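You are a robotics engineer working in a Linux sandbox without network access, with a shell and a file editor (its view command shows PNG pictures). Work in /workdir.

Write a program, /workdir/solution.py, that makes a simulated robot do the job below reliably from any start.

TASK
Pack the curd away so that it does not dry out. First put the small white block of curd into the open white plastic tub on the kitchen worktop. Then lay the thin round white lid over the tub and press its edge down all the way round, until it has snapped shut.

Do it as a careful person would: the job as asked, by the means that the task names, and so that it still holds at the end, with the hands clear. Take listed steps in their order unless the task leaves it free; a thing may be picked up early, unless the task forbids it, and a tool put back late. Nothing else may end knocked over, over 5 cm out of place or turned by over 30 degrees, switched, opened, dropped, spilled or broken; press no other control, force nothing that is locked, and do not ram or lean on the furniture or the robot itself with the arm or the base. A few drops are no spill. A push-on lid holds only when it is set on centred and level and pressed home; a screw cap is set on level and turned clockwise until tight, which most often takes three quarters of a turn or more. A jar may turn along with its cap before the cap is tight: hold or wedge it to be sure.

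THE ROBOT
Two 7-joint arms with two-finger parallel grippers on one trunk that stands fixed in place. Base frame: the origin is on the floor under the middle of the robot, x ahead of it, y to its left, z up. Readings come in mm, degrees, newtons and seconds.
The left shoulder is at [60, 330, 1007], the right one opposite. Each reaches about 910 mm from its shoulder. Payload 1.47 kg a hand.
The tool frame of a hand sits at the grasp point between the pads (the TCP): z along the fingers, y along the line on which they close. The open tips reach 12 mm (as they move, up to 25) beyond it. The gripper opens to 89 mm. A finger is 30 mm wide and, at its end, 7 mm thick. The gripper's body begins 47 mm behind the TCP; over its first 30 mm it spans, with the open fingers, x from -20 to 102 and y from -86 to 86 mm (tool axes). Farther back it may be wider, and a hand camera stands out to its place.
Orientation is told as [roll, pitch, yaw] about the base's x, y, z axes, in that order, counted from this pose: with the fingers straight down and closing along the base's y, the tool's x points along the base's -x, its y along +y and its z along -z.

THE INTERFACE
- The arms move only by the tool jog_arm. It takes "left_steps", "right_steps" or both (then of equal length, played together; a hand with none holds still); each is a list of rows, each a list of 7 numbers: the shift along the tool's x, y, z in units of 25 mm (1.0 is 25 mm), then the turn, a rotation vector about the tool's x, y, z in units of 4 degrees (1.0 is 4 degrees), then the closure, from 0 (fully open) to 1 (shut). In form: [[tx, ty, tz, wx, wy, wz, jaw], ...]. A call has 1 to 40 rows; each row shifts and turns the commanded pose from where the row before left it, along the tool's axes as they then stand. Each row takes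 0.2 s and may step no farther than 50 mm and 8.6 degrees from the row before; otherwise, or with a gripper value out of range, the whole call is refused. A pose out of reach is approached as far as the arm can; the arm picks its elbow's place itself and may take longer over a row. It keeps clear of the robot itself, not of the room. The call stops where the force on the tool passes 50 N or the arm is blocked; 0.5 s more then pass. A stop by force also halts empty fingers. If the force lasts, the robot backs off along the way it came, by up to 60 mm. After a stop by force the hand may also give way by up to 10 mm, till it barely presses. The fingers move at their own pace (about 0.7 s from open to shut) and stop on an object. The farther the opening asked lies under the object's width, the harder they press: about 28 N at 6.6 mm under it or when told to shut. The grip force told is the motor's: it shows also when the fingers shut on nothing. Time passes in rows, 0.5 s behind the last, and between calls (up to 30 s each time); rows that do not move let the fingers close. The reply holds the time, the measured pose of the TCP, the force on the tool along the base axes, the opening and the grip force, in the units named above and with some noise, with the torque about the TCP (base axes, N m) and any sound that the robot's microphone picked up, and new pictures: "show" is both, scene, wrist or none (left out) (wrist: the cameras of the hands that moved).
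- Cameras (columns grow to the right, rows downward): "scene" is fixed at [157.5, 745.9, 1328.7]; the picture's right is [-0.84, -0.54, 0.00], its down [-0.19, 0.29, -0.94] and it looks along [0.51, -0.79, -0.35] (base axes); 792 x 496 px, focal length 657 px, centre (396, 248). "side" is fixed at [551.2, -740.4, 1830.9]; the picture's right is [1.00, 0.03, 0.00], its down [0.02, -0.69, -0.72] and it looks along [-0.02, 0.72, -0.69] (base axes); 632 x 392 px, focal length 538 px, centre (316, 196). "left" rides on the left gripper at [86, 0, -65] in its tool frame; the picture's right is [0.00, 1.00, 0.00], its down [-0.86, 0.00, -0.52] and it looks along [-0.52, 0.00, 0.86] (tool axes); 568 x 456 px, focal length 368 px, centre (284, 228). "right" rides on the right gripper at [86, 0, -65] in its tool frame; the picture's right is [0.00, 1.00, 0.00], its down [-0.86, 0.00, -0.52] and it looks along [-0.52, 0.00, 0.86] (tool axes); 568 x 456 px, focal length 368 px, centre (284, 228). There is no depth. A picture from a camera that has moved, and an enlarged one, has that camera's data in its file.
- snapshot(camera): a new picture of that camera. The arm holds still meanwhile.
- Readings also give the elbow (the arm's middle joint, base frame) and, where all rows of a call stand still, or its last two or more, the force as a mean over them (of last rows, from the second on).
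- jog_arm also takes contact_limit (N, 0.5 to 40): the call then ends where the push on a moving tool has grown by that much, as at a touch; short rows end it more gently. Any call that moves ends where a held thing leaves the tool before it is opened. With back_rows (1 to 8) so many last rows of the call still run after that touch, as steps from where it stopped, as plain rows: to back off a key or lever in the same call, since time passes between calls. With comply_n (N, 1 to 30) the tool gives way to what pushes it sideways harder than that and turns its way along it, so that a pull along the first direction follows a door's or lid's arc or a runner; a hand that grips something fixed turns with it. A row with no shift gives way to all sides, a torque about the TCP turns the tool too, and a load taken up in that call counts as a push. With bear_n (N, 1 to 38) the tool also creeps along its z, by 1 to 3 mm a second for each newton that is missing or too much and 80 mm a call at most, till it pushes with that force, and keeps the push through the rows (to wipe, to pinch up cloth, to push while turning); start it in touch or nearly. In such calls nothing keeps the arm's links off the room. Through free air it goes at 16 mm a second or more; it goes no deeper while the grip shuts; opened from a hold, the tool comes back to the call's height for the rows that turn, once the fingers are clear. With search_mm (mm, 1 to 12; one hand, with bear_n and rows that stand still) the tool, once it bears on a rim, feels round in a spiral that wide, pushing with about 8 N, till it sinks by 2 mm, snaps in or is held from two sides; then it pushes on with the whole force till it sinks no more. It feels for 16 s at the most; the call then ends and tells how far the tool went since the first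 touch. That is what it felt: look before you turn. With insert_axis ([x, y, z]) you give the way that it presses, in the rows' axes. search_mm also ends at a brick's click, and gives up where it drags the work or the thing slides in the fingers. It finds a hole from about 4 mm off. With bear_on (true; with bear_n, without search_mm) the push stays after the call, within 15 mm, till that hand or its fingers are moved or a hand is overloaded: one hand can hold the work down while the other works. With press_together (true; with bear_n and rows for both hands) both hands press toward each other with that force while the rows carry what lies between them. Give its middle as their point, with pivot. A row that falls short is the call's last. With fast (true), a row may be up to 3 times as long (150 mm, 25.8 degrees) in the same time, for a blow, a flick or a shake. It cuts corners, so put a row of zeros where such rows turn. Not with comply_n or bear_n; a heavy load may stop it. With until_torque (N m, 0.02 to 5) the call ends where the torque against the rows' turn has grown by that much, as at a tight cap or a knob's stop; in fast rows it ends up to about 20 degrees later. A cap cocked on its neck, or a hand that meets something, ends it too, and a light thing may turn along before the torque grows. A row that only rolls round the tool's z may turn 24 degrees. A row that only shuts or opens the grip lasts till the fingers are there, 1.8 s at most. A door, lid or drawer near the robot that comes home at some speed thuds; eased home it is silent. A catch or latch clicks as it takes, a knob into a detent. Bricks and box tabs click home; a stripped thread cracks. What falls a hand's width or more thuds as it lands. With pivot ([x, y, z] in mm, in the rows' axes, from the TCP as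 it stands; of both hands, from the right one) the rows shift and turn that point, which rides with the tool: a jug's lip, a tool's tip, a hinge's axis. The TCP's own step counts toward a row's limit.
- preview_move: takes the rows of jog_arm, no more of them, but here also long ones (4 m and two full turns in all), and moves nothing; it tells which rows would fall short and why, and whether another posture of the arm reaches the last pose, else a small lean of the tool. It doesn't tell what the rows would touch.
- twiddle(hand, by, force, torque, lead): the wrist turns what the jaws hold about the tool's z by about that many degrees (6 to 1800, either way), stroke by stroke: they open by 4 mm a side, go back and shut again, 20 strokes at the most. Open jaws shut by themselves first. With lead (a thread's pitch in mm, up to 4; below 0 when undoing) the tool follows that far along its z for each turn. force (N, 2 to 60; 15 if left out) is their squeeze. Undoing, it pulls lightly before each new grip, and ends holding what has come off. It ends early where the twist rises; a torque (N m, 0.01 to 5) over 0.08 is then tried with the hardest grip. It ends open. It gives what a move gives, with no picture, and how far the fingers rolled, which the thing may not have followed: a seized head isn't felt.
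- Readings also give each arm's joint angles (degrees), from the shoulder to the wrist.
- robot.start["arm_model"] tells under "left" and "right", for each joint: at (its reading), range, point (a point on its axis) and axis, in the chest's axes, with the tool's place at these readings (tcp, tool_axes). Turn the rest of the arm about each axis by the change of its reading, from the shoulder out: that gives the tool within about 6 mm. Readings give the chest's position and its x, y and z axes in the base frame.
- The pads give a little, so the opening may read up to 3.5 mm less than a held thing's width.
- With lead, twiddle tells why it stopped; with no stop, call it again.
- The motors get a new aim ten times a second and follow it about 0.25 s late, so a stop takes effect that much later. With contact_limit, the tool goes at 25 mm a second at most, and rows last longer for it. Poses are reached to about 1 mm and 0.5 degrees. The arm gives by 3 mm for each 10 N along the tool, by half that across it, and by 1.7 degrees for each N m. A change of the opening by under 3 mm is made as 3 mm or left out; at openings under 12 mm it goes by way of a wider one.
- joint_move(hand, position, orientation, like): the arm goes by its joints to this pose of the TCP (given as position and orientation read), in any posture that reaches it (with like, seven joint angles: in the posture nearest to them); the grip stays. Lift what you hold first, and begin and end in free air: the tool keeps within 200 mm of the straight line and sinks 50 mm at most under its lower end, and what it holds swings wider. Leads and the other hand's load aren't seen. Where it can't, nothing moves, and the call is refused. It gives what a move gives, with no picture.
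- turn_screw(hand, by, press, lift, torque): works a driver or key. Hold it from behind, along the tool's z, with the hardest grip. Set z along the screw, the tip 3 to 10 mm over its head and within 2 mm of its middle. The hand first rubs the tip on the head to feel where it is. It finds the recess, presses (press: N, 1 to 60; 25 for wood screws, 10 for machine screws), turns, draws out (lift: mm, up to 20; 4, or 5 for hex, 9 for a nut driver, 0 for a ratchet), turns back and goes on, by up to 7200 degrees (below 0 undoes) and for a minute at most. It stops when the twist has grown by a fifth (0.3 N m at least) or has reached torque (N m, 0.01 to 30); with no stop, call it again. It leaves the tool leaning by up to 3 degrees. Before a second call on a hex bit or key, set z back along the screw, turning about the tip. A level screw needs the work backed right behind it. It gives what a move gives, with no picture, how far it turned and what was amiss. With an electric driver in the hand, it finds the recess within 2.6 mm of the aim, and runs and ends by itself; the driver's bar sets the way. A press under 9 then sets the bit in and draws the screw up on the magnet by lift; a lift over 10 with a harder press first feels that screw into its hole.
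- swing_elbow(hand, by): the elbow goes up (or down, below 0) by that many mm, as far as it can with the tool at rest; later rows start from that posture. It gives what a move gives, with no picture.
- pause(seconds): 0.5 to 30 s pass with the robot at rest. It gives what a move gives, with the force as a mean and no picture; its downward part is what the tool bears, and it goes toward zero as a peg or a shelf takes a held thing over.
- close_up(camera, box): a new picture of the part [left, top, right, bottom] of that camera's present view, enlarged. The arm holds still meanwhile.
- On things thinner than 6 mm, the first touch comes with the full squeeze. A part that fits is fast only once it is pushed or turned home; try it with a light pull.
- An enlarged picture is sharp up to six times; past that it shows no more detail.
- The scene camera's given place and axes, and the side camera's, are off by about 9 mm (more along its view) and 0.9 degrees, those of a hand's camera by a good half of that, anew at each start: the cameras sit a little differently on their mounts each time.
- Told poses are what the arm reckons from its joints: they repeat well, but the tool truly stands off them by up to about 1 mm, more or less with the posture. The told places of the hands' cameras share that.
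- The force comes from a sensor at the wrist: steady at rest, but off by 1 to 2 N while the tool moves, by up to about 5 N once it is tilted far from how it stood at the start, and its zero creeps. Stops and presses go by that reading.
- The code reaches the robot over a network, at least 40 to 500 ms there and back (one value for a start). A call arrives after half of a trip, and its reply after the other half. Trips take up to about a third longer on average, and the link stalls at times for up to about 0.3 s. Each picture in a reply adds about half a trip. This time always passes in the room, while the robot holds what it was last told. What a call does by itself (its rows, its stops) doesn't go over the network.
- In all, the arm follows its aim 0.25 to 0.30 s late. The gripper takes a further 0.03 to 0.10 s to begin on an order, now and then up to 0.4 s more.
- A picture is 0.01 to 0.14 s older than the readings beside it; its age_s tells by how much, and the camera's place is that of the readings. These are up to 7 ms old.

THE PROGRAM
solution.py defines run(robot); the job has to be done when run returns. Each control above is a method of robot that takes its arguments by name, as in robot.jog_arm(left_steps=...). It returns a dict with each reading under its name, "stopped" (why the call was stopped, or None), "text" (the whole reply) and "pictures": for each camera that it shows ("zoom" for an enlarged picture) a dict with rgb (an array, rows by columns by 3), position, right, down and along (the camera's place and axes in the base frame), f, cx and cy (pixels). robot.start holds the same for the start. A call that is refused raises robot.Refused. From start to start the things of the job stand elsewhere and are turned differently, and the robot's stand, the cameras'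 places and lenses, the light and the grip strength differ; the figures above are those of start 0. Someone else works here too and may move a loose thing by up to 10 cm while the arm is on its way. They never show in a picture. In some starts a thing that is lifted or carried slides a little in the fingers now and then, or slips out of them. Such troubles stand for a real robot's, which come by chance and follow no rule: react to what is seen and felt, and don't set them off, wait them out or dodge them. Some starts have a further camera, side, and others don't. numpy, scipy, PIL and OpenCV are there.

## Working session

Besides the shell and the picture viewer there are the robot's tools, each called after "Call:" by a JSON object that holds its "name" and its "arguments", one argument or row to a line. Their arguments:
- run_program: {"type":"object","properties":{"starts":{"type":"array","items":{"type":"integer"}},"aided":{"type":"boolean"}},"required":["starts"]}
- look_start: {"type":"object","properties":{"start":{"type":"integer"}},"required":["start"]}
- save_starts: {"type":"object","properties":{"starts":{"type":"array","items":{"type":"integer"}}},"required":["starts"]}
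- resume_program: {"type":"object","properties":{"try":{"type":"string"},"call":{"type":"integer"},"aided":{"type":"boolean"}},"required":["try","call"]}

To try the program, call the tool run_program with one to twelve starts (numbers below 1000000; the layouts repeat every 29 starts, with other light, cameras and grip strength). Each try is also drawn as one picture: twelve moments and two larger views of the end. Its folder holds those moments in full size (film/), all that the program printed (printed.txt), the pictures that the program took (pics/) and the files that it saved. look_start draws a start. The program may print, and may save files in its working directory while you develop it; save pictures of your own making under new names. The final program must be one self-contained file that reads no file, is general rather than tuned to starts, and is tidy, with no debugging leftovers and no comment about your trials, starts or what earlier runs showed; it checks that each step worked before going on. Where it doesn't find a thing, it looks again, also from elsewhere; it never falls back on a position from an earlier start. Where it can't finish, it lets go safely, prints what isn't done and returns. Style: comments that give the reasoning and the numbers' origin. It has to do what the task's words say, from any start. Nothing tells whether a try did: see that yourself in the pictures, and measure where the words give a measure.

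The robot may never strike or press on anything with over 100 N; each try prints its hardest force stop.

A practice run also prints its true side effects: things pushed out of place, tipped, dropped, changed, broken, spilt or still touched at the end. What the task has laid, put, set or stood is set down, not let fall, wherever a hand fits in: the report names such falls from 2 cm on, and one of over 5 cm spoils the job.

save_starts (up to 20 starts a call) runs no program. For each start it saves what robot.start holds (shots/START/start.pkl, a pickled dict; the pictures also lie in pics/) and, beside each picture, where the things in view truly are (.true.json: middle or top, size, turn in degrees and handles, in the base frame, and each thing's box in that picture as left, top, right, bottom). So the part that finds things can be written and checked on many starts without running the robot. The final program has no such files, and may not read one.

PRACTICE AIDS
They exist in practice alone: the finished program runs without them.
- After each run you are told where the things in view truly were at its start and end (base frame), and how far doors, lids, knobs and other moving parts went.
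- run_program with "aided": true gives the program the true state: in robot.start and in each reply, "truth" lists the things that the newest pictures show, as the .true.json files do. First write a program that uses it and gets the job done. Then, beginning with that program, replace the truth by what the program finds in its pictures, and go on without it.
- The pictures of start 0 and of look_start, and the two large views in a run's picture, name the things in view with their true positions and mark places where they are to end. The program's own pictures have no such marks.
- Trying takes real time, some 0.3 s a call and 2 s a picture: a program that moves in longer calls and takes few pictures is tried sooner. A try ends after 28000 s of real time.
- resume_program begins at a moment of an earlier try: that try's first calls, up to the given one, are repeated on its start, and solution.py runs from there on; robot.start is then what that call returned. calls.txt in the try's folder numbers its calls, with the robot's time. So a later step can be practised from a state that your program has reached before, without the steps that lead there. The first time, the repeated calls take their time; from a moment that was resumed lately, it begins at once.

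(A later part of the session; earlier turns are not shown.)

Call:
{"name": "run_program", "arguments": {
  "starts": [3025,3026,3027,3028,3029,3030,3031,3032,3033,3034,3035,3036]
}}

```text
start 3025: the program ran to its end; ended at 459 s after 213 calls; force stops 0; side effects: none; picture: runs/083_start3025/film.png
truly, at the start (base frame, mm): curd block middle [791.0, 43.0, 850.0], turned -168.0 degrees; cheese tub top [603.0, 77.0, 834.0], turned 9.0 degrees; cream tub middle [603.0, 77.0, 891.0], turned 9.0 degrees; cream tub cap middle [630.0, -150.0, 835.0], turned 180.0 degrees
truly, at the end (base frame, mm): curd block middle [598.0, 102.0, 854.0], turned -172.0 degrees; cheese tub top [604.0, 73.0, 834.0], turned 8.0 degrees; cream tub middle [604.0, 73.0, 891.0], turned 8.0 degrees; cream tub cap middle [604.0, 73.0, 951.0], turned -173.0 degrees
truly, parts that move: stereo tuning knob turns from 0 (shut) to 270 (open) degrees: 0 at the start, 0 to 0 on the way, 0 at the end; far kitchen drawer slides from 0 (shut) to 343 (open) mm: 0 at the start, 0 to 0 on the way, 0 at the end; stereo volume knob turns from 0 (shut) to 240 (open) degrees: 0 at the start, 0 to 0 on the way, 0 at the end; stereo power knob turns from 0 (shut) to 70 (open) degrees: 0 at the start, 0 to 0 on the way, 0 at the end; far cassette flap turns from 0 (shut) to 38 (open) degrees: -0 at the start, -0 to -0 on the way, -0 at the end; near cassette flap turns from 0 (shut) to 38 (open) degrees: -0 at the start, -0 to -0 on the way, -0 at the end; middle kitchen drawer slides from 0 (shut) to 343 (open) mm: 0 at the start, 0 to 0 on the way, 0 at the end
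Trying again: the curd is no longer where it was.
The curd is in the tub; the lid has snapped shut and is pressed down all the way round.

start 3026: the program ran to its end; ended at 337 s after 173 calls; force stops 0; side effects: none; picture: runs/083_start3026/film.png
truly, at the start (base frame, mm): curd block middle [734.0, 174.0, 850.0], turned -174.0 degrees; cream tub middle [747.0, -57.0, 891.0], turned 102.0 degrees
truly, at the end (base frame, mm): curd block middle [772.0, -63.0, 854.0], turned 168.0 degrees; cream tub middle [743.0, -57.0, 891.0], turned 102.0 degrees
truly, parts that move: stereo tuning knob turns from 0 (shut) to 270 (open) degrees: 0 at the start, 0 to 0 on the way, 0 at the end; far cassette flap turns from 0 (shut) to 38 (open) degrees: -0 at the start, -0 to -0 on the way, -0 at the end; stereo volume knob turns from 0 (shut) to 240 (open) degrees: 0 at the start, 0 to 0 on the way, 0 at the end; stereo power knob turns from 0 (shut) to 70 (open) degrees: 0 at the start, 0 to 0 on the way, 0 at the end; near cassette flap turns from 0 (shut) to 38 (open) degrees: -0 at the start, -0 to -0 on the way, -0 at the end; far kitchen drawer slides from 0 (shut) to 343 (open) mm: 0 at the start, 0 to 0 on the way, 0 at the end; middle kitchen drawer slides from 0 (shut) to 343 (open) mm: 0 at the start, 0 to 0 on the way, 0 at the end
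The curd is in the tub; the lid has snapped shut and is pressed down all the way round.

start 3027: the program ran to its end; ended at 345 s after 182 calls; force stops 0; side effects: none; picture: runs/083_start3027/film.png
truly, at the start (base frame, mm): curd block middle [654.0, 239.0, 850.0], turned 59.0 degrees; cream tub middle [602.0, 22.0, 891.0], turned -109.0 degrees; cream tub cap middle [630.0, -200.0, 835.0], turned 180.0 degrees
truly, at the end (base frame, mm): curd block middle [604.0, 23.0, 854.0], turned 38.0 degrees; cream tub middle [605.0, 18.0, 891.0], turned -108.0 degrees; cream tub cap middle [605.0, 18.0, 951.0], turned -179.0 degrees
truly, parts that move: stereo tuning knob turns from 0 (shut) to 270 (open) degrees: 0 at the start, 0 to 0 on the way, 0 at the end; far kitchen drawer slides from 0 (shut) to 343 (open) mm: 0 at the start, 0 to 0 on the way, 0 at the end; stereo volume knob turns from 0 (shut) to 240 (open) degrees: 0 at the start, 0 to 0 on the way, 0 at the end; stereo power knob turns from 0 (shut) to 70 (open) degrees: 0 at the start, 0 to 0 on the way, 0 at the end; far cassette flap turns from 0 (shut) to 38 (open) degrees: -0 at the start, -0 to -0 on the way, -0 at the end; near cassette flap turns from 0 (shut) to 38 (open) degrees: -0 at the start, -0 to -0 on the way, -0 at the end; middle kitchen drawer slides from 0 (shut) to 343 (open) mm: 0 at the start, 0 to 0 on the way, 0 at the end; near kitchen drawer slides from 0 (shut) to 343 (open) mm: 0 at the start, 0 to 0 on the way, 0 at the end
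Trying again: the curd is no longer where it was.
The curd is in the tub; the lid has snapped shut and is pressed down all the way round.

start 3028: the program ran to its end; ended at 388 s after 171 calls; force stops 0; side effects: none; picture: runs/083_start3028/film.png
truly, at the start (base frame, mm): curd block middle [585.0, 365.0, 850.0], turned 127.0 degrees; cream tub middle [670.0, 122.0, 891.0], turned 115.0 degrees
truly, at the end (base frame, mm): curd block middle [686.0, 134.0, 854.0], turned 118.0 degrees; cream tub middle [674.0, 119.0, 891.0], turned 114.0 degrees
truly, parts that move: far kitchen drawer slides from 0 (shut) to 343 (open) mm: 0 at the start, 0 to 0 on the way, 0 at the end; stereo tuning knob turns from 0 (shut) to 270 (open) degrees: 0 at the start, 0 to 0 on the way, 0 at the end; stereo volume knob turns from 0 (shut) to 240 (open) degrees: 0 at the start, 0 to 0 on the way, 0 at the end; far cassette flap turns from 0 (shut) to 38 (open) degrees: -0 at the start, -0 to -0 on the way, -0 at the end; stereo power knob turns from 0 (shut) to 70 (open) degrees: 0 at the start, 0 to 0 on the way, 0 at the end; near cassette flap turns from 0 (shut) to 38 (open) degrees: -0 at the start, -0 to -0 on the way, -0 at the end; middle kitchen drawer slides from 0 (shut) to 343 (open) mm: 0 at the start, 0 to 0 on the way, 0 at the end; near kitchen drawer slides from 0 (shut) to 343 (open) mm: 0 at the start, 0 to 0 on the way, 0 at the end
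Trying again: the curd is no longer where it was.
The curd is in the tub; the lid has snapped shut and is pressed down all the way round.

start 3029: the program ran to its end; ended at 394 s after 177 calls; force stops 0; side effects: none; picture: runs/083_start3029/film.png
truly, at the start (base frame, mm): curd block middle [557.0, 356.0, 850.0], turned 105.0 degrees; cream tub middle [656.0, 111.0, 891.0], turned 64.0 degrees; cream tub cap middle [630.0, -200.0, 835.0], turned 180.0 degrees
truly, at the end (base frame, mm): curd block middle [660.0, 108.0, 854.0], turned 106.0 degrees; cream tub middle [660.0, 108.0, 891.0], turned 63.0 degrees; cream tub cap middle [660.0, 108.0, 951.0], turned 180.0 degrees
truly, parts that move: far kitchen drawer slides from 0 (shut) to 343 (open) mm: 0 at the start, 0 to 0 on the way, 0 at the end; stereo tuning knob turns from 0 (shut) to 270 (open) degrees: 0 at the start, 0 to 0 on the way, 0 at the end; stereo volume knob turns from 0 (shut) to 240 (open) degrees: 0 at the start, 0 to 0 on the way, 0 at the end; far cassette flap turns from 0 (shut) to 38 (open) degrees: -0 at the start, -0 to -0 on the way, -0 at the end; stereo power knob turns from 0 (shut) to 70 (open) degrees: 0 at the start, 0 to 0 on the way, 0 at the end; near cassette flap turns from 0 (shut) to 38 (open) degrees: -0 at the start, -0 to -0 on the way, -0 at the end; middle kitchen drawer slides from 0 (shut) to 343 (open) mm: 0 at the start, 0 to 0 on the way, 0 at the end; near kitchen drawer slides from 0 (shut) to 343 (open) mm: 0 at the start, 0 to 0 on the way, 0 at the end
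The curd is in the tub; the lid has snapped shut and is pressed down all the way round.

start 3030: the program ran to its end; ended at 399 s after 187 calls; force stops 0; side effects: none; picture: runs/083_start3030/film.png
truly, at the start (base frame, mm): curd block middle [628.0, 113.0, 850.0], turned -68.0 degrees; cream tub middle [626.0, -28.0, 891.0], turned -176.0 degrees; honey jar lid middle [610.0, 389.0, 936.0], turned -120.0 degrees
truly, at the end (base frame, mm): curd block middle [627.0, -31.0, 854.0], turned -71.0 degrees; cream tub middle [626.0, -31.0, 891.0], turned -176.0 degrees; cream tub cap middle [626.0, -31.0, 951.0], turned 178.0 degrees; honey jar lid middle [610.0, 389.0, 936.0], turned -120.0 degrees
truly, parts that move: stereo tuning knob turns from 0 (shut) to 270 (open) degrees: 0 at the start, 0 to 0 on the way, 0 at the end; far cassette flap turns from 0 (shut) to 38 (open) degrees: -0 at the start, -0 to -0 on the way, -0 at the end; stereo volume knob turns from 0 (shut) to 240 (open) degrees: 0 at the start, 0 to 0 on the way, 0 at the end; far kitchen drawer slides from 0 (shut) to 343 (open) mm: 0 at the start, 0 to 0 on the way, 0 at the end; stereo power knob turns from 0 (shut) to 70 (open) degrees: 0 at the start, 0 to 0 on the way, 0 at the end; near cassette flap turns from 0 (shut) to 38 (open) degrees: -0 at the start, -0 to -0 on the way, -0 at the end; middle kitchen drawer slides from 0 (shut) to 343 (open) mm: 0 at the start, 0 to 0 on the way, 0 at the end
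Trying again: the curd is no longer where it was.
The curd is in the tub; the lid has snapped shut and is pressed down all the way round.

start 3031: the program ran to its end; ended at 438 s after 250 calls; force stops 0; side effects: none; picture: runs/083_start3031/film.png
truly, at the start (base frame, mm): curd block middle [791.0, 89.0, 850.0], turned -37.0 degrees; cream tub middle [633.0, 80.0, 891.0], turned -30.0 degrees; cream tub cap middle [630.0, -200.0, 835.0], turned 180.0 degrees; stereo tuning knob middle [777.0, 203.0, 1020.0], turned to 0.0 degrees (shut 0.0, open 270.0)
truly, at the end (base frame, mm): curd block middle [605.0, 71.0, 854.0], turned 108.0 degrees; cream tub middle [628.0, 80.0, 891.0], turned -30.0 degrees; cream tub cap middle [628.0, 80.0, 952.0], turned -180.0 degrees; stereo tuning knob middle [777.0, 203.0, 1020.0], turned to 0.0 degrees (shut 0.0, open 270.0)
truly, parts that move: stereo tuning knob turns from 0 (shut) to 270 (open) degrees: 0 at the start, 0 to 0 on the way, 0 at the end; far kitchen drawer slides from 0 (shut) to 343 (open) mm: 0 at the start, 0 to 0 on the way, 0 at the end; stereo volume knob turns from 0 (shut) to 240 (open) degrees: 0 at the start, 0 to 0 on the way, 0 at the end; far cassette flap turns from 0 (shut) to 38 (open) degrees: -0 at the start, -0 to -0 on the way, -0 at the end; stereo power knob turns from 0 (shut) to 70 (open) degrees: 0 at the start, 0 to 0 on the way, 0 at the end; near cassette flap turns from 0 (shut) to 38 (open) degrees: -0 at the start, -0 to -0 on the way, -0 at the end; middle kitchen drawer slides from 0 (shut) to 343 (open) mm: 0 at the start, 0 to 0 on the way, 0 at the end
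Trying again: what the left hand held slipped out.
The curd is in the tub; the lid has snapped shut and is pressed down all the way round.

start 3032: the program ran to its end; ended at 484 s after 228 calls; force stops 0; side effects: none; picture: runs/083_start3032/film.png
truly, at the start (base frame, mm): curd block middle [712.0, 261.0, 850.0], turned 171.0 degrees; cream tub middle [701.0, 24.0, 891.0], turned 99.0 degrees
truly, at the end (base frame, mm): curd block middle [722.0, 25.0, 854.0], turned -173.0 degrees; cream tub middle [701.0, 28.0, 891.0], turned 94.0 degrees
truly, parts that move: stereo tuning knob turns from 0 (shut) to 270 (open) degrees: 0 at the start, 0 to 0 on the way, 0 at the end; stereo volume knob turns from 0 (shut) to 240 (open) degrees: 0 at the start, 0 to 0 on the way, 0 at the end; far cassette flap turns from 0 (shut) to 38 (open) degrees: -0 at the start, -0 to -0 on the way, -0 at the end; stereo power knob turns from 0 (shut) to 70 (open) degrees: 0 at the start, 0 to 0 on the way, 0 at the end; near cassette flap turns from 0 (shut) to 38 (open) degrees: -0 at the start, -0 to -0 on the way, -0 at the end; middle kitchen drawer slides from 0 (shut) to 343 (open) mm: 0 at the start, 0 to 0 on the way, 0 at the end; far kitchen drawer slides from 0 (shut) to 343 (open) mm: 0 at the start, 0 to 0 on the way, 0 at the end; near kitchen drawer slides from 0 (shut) to 343 (open) mm: 0 at the start, 0 to 0 on the way, 0 at the end
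Trying again: the curd is no longer where it was.
The curd is in the tub; the lid has snapped shut and is pressed down all the way round.

start 3033: the program ran to its end; ended at 710 s after 376 calls; force stops 0; side effects: none; picture: runs/083_start3033/film.png
truly, at the start (base frame, mm): curd block middle [719.0, 370.0, 850.0], turned -168.0 degrees; cream tub middle [676.0, 33.0, 891.0], turned 80.0 degrees; cream tub cap middle [630.0, -150.0, 835.0], turned 180.0 degrees
truly, at the end (base frame, mm): curd block middle [673.0, 25.0, 854.0], turned -164.0 degrees; cream tub middle [673.0, 31.0, 891.0], turned 83.0 degrees; cream tub cap middle [673.0, 31.0, 951.0], turned -166.0 degrees
truly, parts that move: far kitchen drawer slides from 0 (shut) to 343 (open) mm: 0 at the start, 0 to 0 on the way, 0 at the end; stereo tuning knob turns from 0 (shut) to 270 (open) degrees: 0 at the start, 0 to 0 on the way, 0 at the end; stereo volume knob turns from 0 (shut) to 240 (open) degrees: 0 at the start, 0 to 0 on the way, 0 at the end; far cassette flap turns from 0 (shut) to 38 (open) degrees: -0 at the start, -0 to -0 on the way, -0 at the end; stereo power knob turns from 0 (shut) to 70 (open) degrees: 0 at the start, 0 to 0 on the way, 0 at the end; near cassette flap turns from 0 (shut) to 38 (open) degrees: -0 at the start, -0 to -0 on the way, -0 at the end; middle kitchen drawer slides from 0 (shut) to 343 (open) mm: 0 at the start, 0 to 0 on the way, 0 at the end
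The curd is in the tub; the lid has snapped shut and is pressed down all the way round.

start 3034: the program ran to its end; ended at 338 s after 164 calls; force stops 0; side effects: none; picture: runs/083_start3034/film.png
truly, at the start (base frame, mm): curd block middle [740.0, 283.0, 850.0], turned -176.0 degrees; cheese tub top [611.0, 156.0, 834.0], turned -73.0 degrees; cream tub middle [611.0, 156.0, 891.0], turned -73.0 degrees
truly, at the end (base frame, mm): curd block middle [607.0, 138.0, 854.0], turned -145.0 degrees; cheese tub top [613.0, 155.0, 834.0], turned -71.0 degrees; cream tub middle [613.0, 155.0, 891.0], turned -71.0 degrees; cream tub cap middle [613.0, 155.0, 951.0], turned -180.0 degrees
truly, parts that move: far kitchen drawer slides from 0 (shut) to 343 (open) mm: 0 at the start, 0 to 0 on the way, 0 at the end; stereo tuning knob turns from 0 (shut) to 270 (open) degrees: 0 at the start, 0 to 0 on the way, 0 at the end; stereo volume knob turns from 0 (shut) to 240 (open) degrees: 0 at the start, 0 to 0 on the way, 0 at the end; far cassette flap turns from 0 (shut) to 38 (open) degrees: -0 at the start, -0 to -0 on the way, -0 at the end; stereo power knob turns from 0 (shut) to 70 (open) degrees: 0 at the start, 0 to 0 on the way, 0 at the end; near cassette flap turns from 0 (shut) to 38 (open) degrees: -0 at the start, -0 to -0 on the way, -0 at the end; middle kitchen drawer slides from 0 (shut) to 343 (open) mm: 0 at the start, 0 to 0 on the way, 0 at the end
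The curd is in the tub; the lid has snapped shut and is pressed down all the way round.

start 3035: the program ran to its end; ended at 384 s after 171 calls; force stops 0; side effects: none; picture: runs/083_start3035/film.png
truly, at the start (base frame, mm): curd block middle [682.0, 324.0, 850.0], turned 53.0 degrees; cheese tub top [669.0, 157.0, 834.0], turned -34.0 degrees; cream tub middle [669.0, 157.0, 891.0], turned -34.0 degrees; honey jar lid middle [610.0, 511.0, 936.0], turned -120.0 degrees; stereo volume knob middle [778.0, 291.0, 1020.0], turned to 0.0 degrees (shut 0.0, open 240.0); stereo tuning knob middle [777.0, 196.0, 1020.0], turned to 0.0 degrees (shut 0.0, open 270.0); stereo power knob middle [777.0, 386.0, 1020.0], turned to 0.0 degrees (shut 0.0, open 70.0)
truly, at the end (base frame, mm): curd block middle [663.0, 157.0, 854.0], turned 46.0 degrees; cream tub middle [670.0, 155.0, 891.0], turned -35.0 degrees; cream tub cap middle [670.0, 155.0, 951.0], turned -172.0 degrees; honey jar lid middle [610.0, 511.0, 936.0], turned -120.0 degrees; stereo volume knob middle [778.0, 291.0, 1020.0], turned to 0.0 degrees (shut 0.0, open 240.0); stereo tuning knob middle [777.0, 196.0, 1020.0], turned to 0.0 degrees (shut 0.0, open 270.0); stereo power knob middle [777.0, 386.0, 1020.0], turned to 0.0 degrees (shut 0.0, open 70.0)
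truly, parts that move: stereo volume knob turns from 0 (shut) to 240 (open) degrees: 0 at the start, 0 to 0 on the way, 0 at the end; stereo tuning knob turns from 0 (shut) to 270 (open) degrees: 0 at the start, 0 to 0 on the way, 0 at the end; stereo power knob turns from 0 (shut) to 70 (open) degrees: 0 at the start, 0 to 0 on the way, 0 at the end; far kitchen drawer slides from 0 (shut) to 343 (open) mm: 0 at the start, 0 to 0 on the way, 0 at the end; far cassette flap turns from 0 (shut) to 38 (open) degrees: -0 at the start, -0 to -0 on the way, -0 at the end; near cassette flap turns from 0 (shut) to 38 (open) degrees: -0 at the start, -0 to -0 on the way, -0 at the end; middle kitchen drawer slides from 0 (shut) to 343 (open) mm: 0 at the start, 0 to 0 on the way, 0 at the end
The curd is in the tub; the lid has snapped shut and is pressed down all the way round.

start 3036: the program ran to its end; ended at 467 s after 253 calls; force stops 0; side effects: none; picture: runs/083_start3036/film.png
truly, at the start (base frame, mm): curd block middle [707.0, 321.0, 850.0], turned 149.0 degrees; cream tub middle [821.0, 145.0, 891.0], turned -117.0 degrees
truly, at the end (base frame, mm): curd block middle [822.0, 140.0, 854.0], turned -12.0 degrees; cream tub middle [797.0, 139.0, 891.0], turned -116.0 degrees
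truly, parts that move: far kitchen drawer slides from 0 (shut) to 343 (open) mm: 0 at the start, 0 to 0 on the way, 0 at the end; stereo tuning knob turns from 0 (shut) to 270 (open) degrees: 0 at the start, 0 to 0 on the way, 0 at the end; stereo volume knob turns from 0 (shut) to 240 (open) degrees: 0 at the start, 0 to 0 on the way, 0 at the end; far cassette flap turns from 0 (shut) to 38 (open) degrees: -0 at the start, -0 to -0 on the way, -0 at the end; stereo power knob turns from 0 (shut) to 70 (open) degrees: 0 at the start, 0 to 0 on the way, 0 at the end; near cassette flap turns from 0 (shut) to 38 (open) degrees: -0 at the start, -0 to -0 on the way, -0 at the end; middle kitchen drawer slides from 0 (shut) to 343 (open) mm: 0 at the start, 0 to 0 on the way, 0 at the end
Trying again: the curd is no longer where it was.
Trying again: the tub is no longer where it was.
Trying again: the tub stands where the lid cannot be brought.
The curd is in the tub; the lid has snapped shut and is pressed down all the way round.
```

View /workdir/runs/083_start3036/film.png

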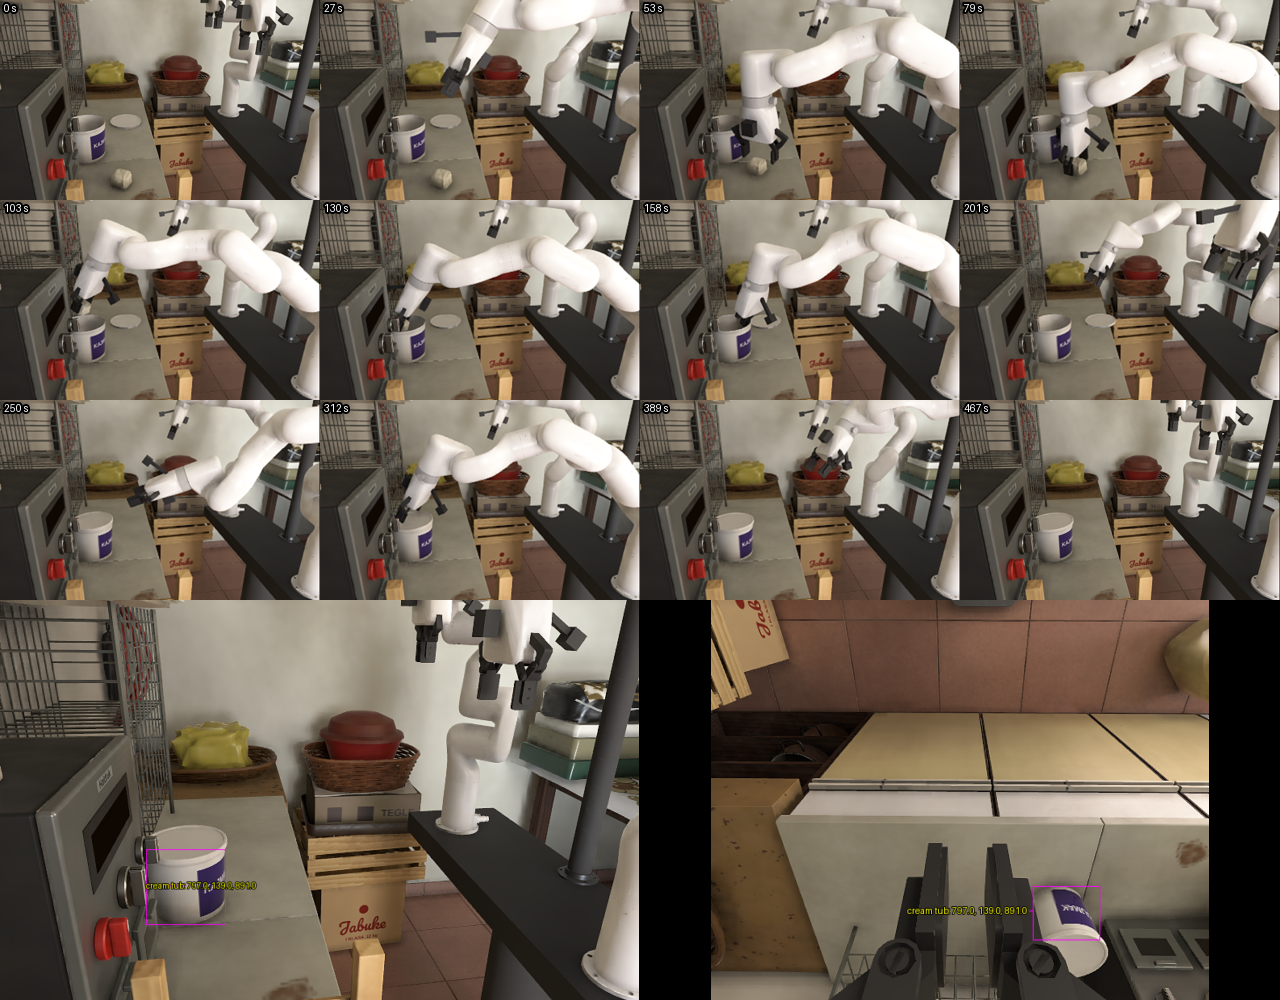

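```bash
cd /workdir/runs; cat ../dev/t46.py; for s in 3026 3028 3031 3032 3033 3036; do echo == $s; ls 083_start$s; ls 083_start$s/pics/*.png | tail -3; grep -c . 083_start$s/calls.txt; grep -i "heard\|snap " 083_start$s/calls.txt | head; done; head -5 083_start3033/calls.txt
```

```text
import sys,glob,cv2,numpy as np
d=glob.glob('/workdir/runs/'+sys.argv[1])[-1]; fs=sorted(glob.glob(d+'/pics/*.png'))[int(sys.argv[2]):int(sys.argv[3])]
ims=[]
for f in fs:
    im=cv2.resize(cv2.imread(f),(284,228),interpolation=cv2.INTER_AREA); cv2.putText(im,f.split('/')[-1][:-4],(3,14),0,.5,(0,255,255),1); ims.append(im)
while len(ims)%5: ims.append(ims[0]*0)
cv2.imwrite('/tmp/a.png',np.vstack([np.hstack(ims[i:i+5]) for i in range(0,len(ims),5)]))
== 3026
calls.txt
film
film.png
pics
printed.txt
solution.py
083_start3026/pics/196_left.png
083_start3026/pics/203_left.png
083_start3026/pics/206_left.png
173
== 3028
calls.txt
film
film.png
pics
printed.txt
solution.py
083_start3028/pics/197_left.png
083_start3028/pics/205_left.png
083_start3028/pics/207_left.png
171
== 3031
calls.txt
film
film.png
pics
printed.txt
solution.py
083_start3031/pics/280_left.png
083_start3031/pics/288_left.png
083_start3031/pics/290_left.png
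250
== 3032
calls.txt
film
film.png
pics
printed.txt
solution.py
083_start3032/pics/257_left.png
083_start3032/pics/265_left.png
083_start3032/pics/267_left.png
228
== 3033
calls.txt
film
film.png
pics
printed.txt
solution.py
083_start3033/pics/413_left.png
083_start3033/pics/420_left.png
083_start3033/pics/423_left.png
376
== 3036
calls.txt
film
film.png
pics
printed.txt
solution.py
083_start3036/pics/283_left.png
083_start3036/pics/291_left.png
083_start3036/pics/293_left.png
249
1 4.1 s joint_move
2 4.2 s snapshot
3 8.3 s joint_move
4 8.4 s snapshot
5 10.8 s joint_move
```

```bash
cd /workdir/runs; cat > /tmp/endm.py <<'E'
import sys,glob,cv2,numpy as np
ims=[]
for d in sorted(glob.glob('/workdir/runs/'+sys.argv[1])):
    f=sorted(glob.glob(d+'/pics/*.png'))[-1]
    im=cv2.imread(f)[100:340,154:414]
    im=cv2.resize(im,None,fx=1.3,fy=1.3,interpolation=cv2.INTER_CUBIC)
    cv2.putText(im,d.split('start')[-1],(3,16),0,.6,(0,255,255),2); ims.append(im)
while len(ims)%4: ims.append(ims[0]*0)
cv2.imwrite('/tmp/b.png',np.vstack([np.hstack(ims[i:i+4]) for i in range(0,len(ims),4)]))
E
python3 /tmp/endm.py '083_*'; python3 ../dev/t46.py 083_start3031 10 35; awk '{print $4}' 083_start3033/calls.txt | tr '\n' ' ' | sed 's/joint_move/J/g; s/jog_arm/j/g; s/snapshot/S/g; s/pause/p/g'
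```

```text
J S J S J J S J S J S J S J J S J S J S J S J S J S J S J J j S j j j p p p j j p p p j j j j S j S j j j j j J j S J S J S J J S j J j p j j j J j S J S J J S j J j j j j j j j S j j S j j j j J S J S j J j p j j J j p j j J j p j j J j p j j J j p j j j J j p j j j j j j J S J S j J j p j j J j p j j J j p j j J j p j j J j p j j j J j p j j j j j j J S J S j J j p j j J j p j j J j p j j J j p j j J j p j j j J j p j j j j j j J S J S j J j p j j J j p j j J j p j j J j p j j J j p j j j J j p j j j j j j J S J S J j p j j j J S J S J S j J j p j j J j p j j J j p j j J j p j j J j p j j j J j p j j j j j j J S J S j J j p j j j J S j p j j j J S j p j j j J J S j p j j j J S j p j j j J S j p j j j J S j p j j j J S j p j j j J S J S J J 
```

View /tmp/b.png

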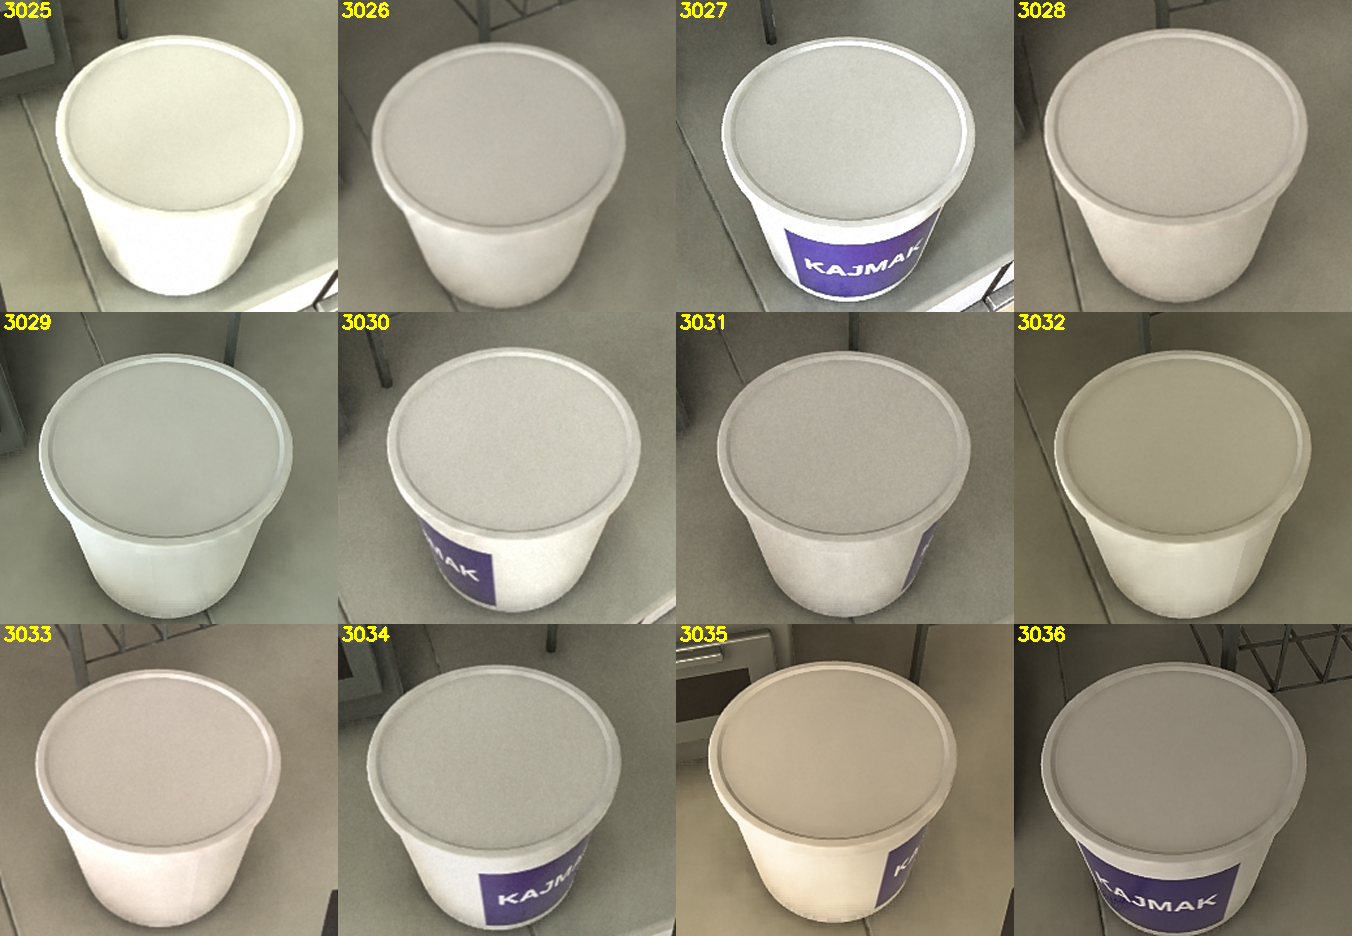

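View /tmp/a.png

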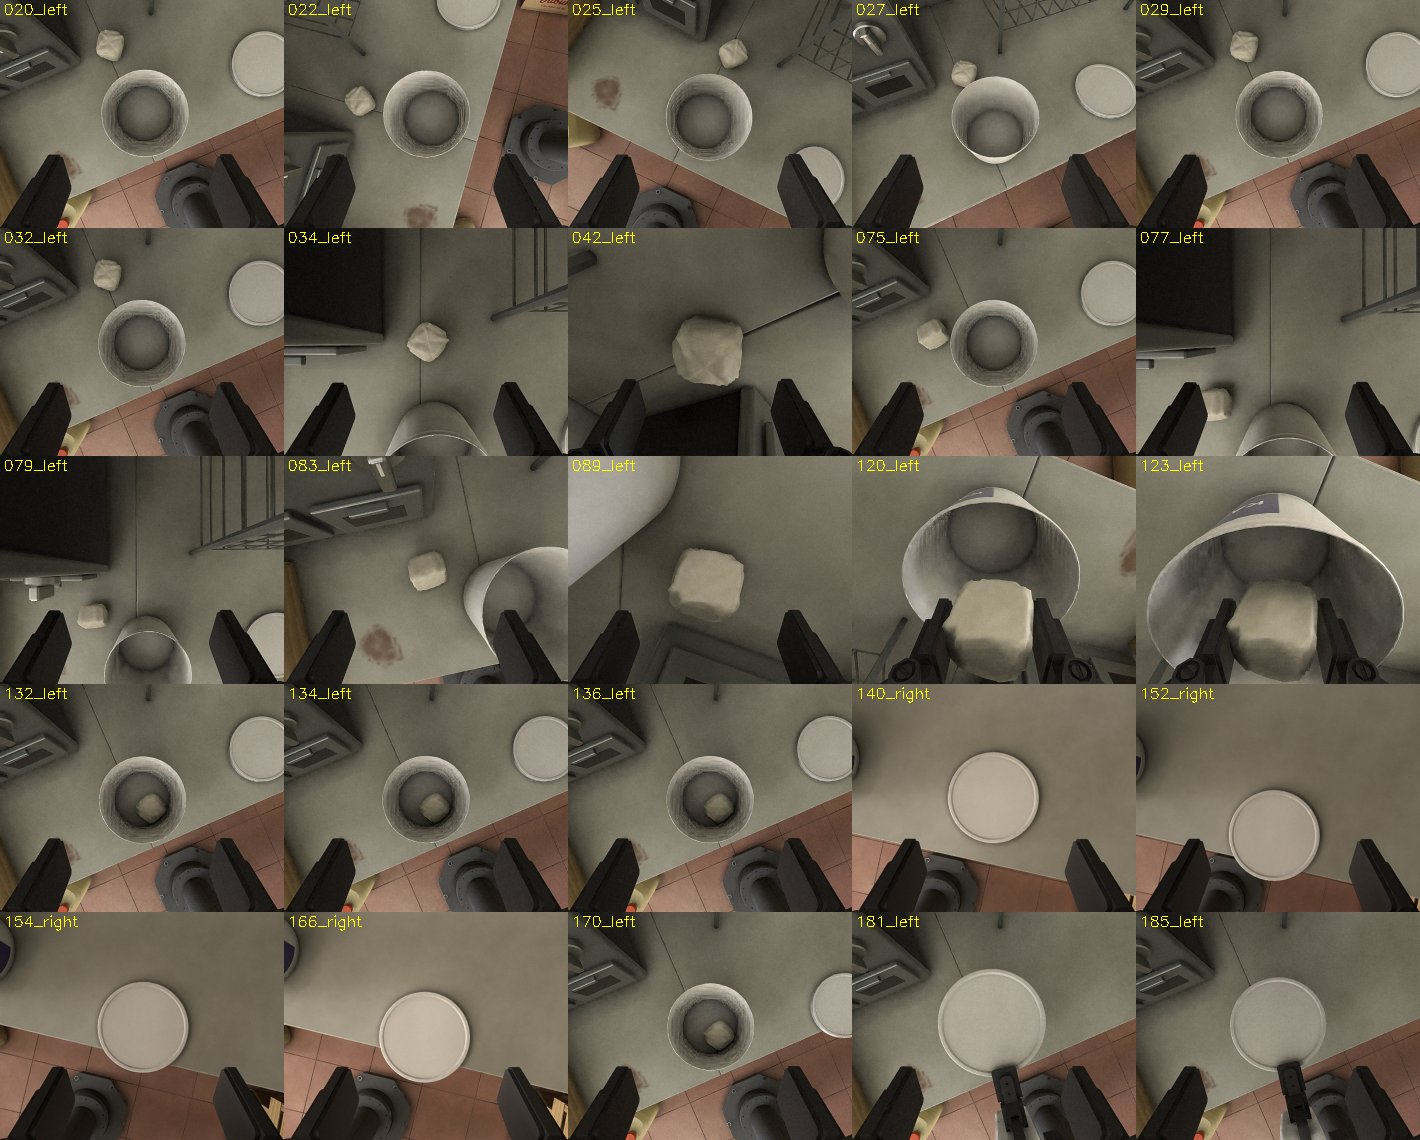

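```bash
cd /workdir; cmp solution.py runs/083_start3036/solution.py && echo same; cp solution.py dev/final_b.py.txt
```

```text
same
```

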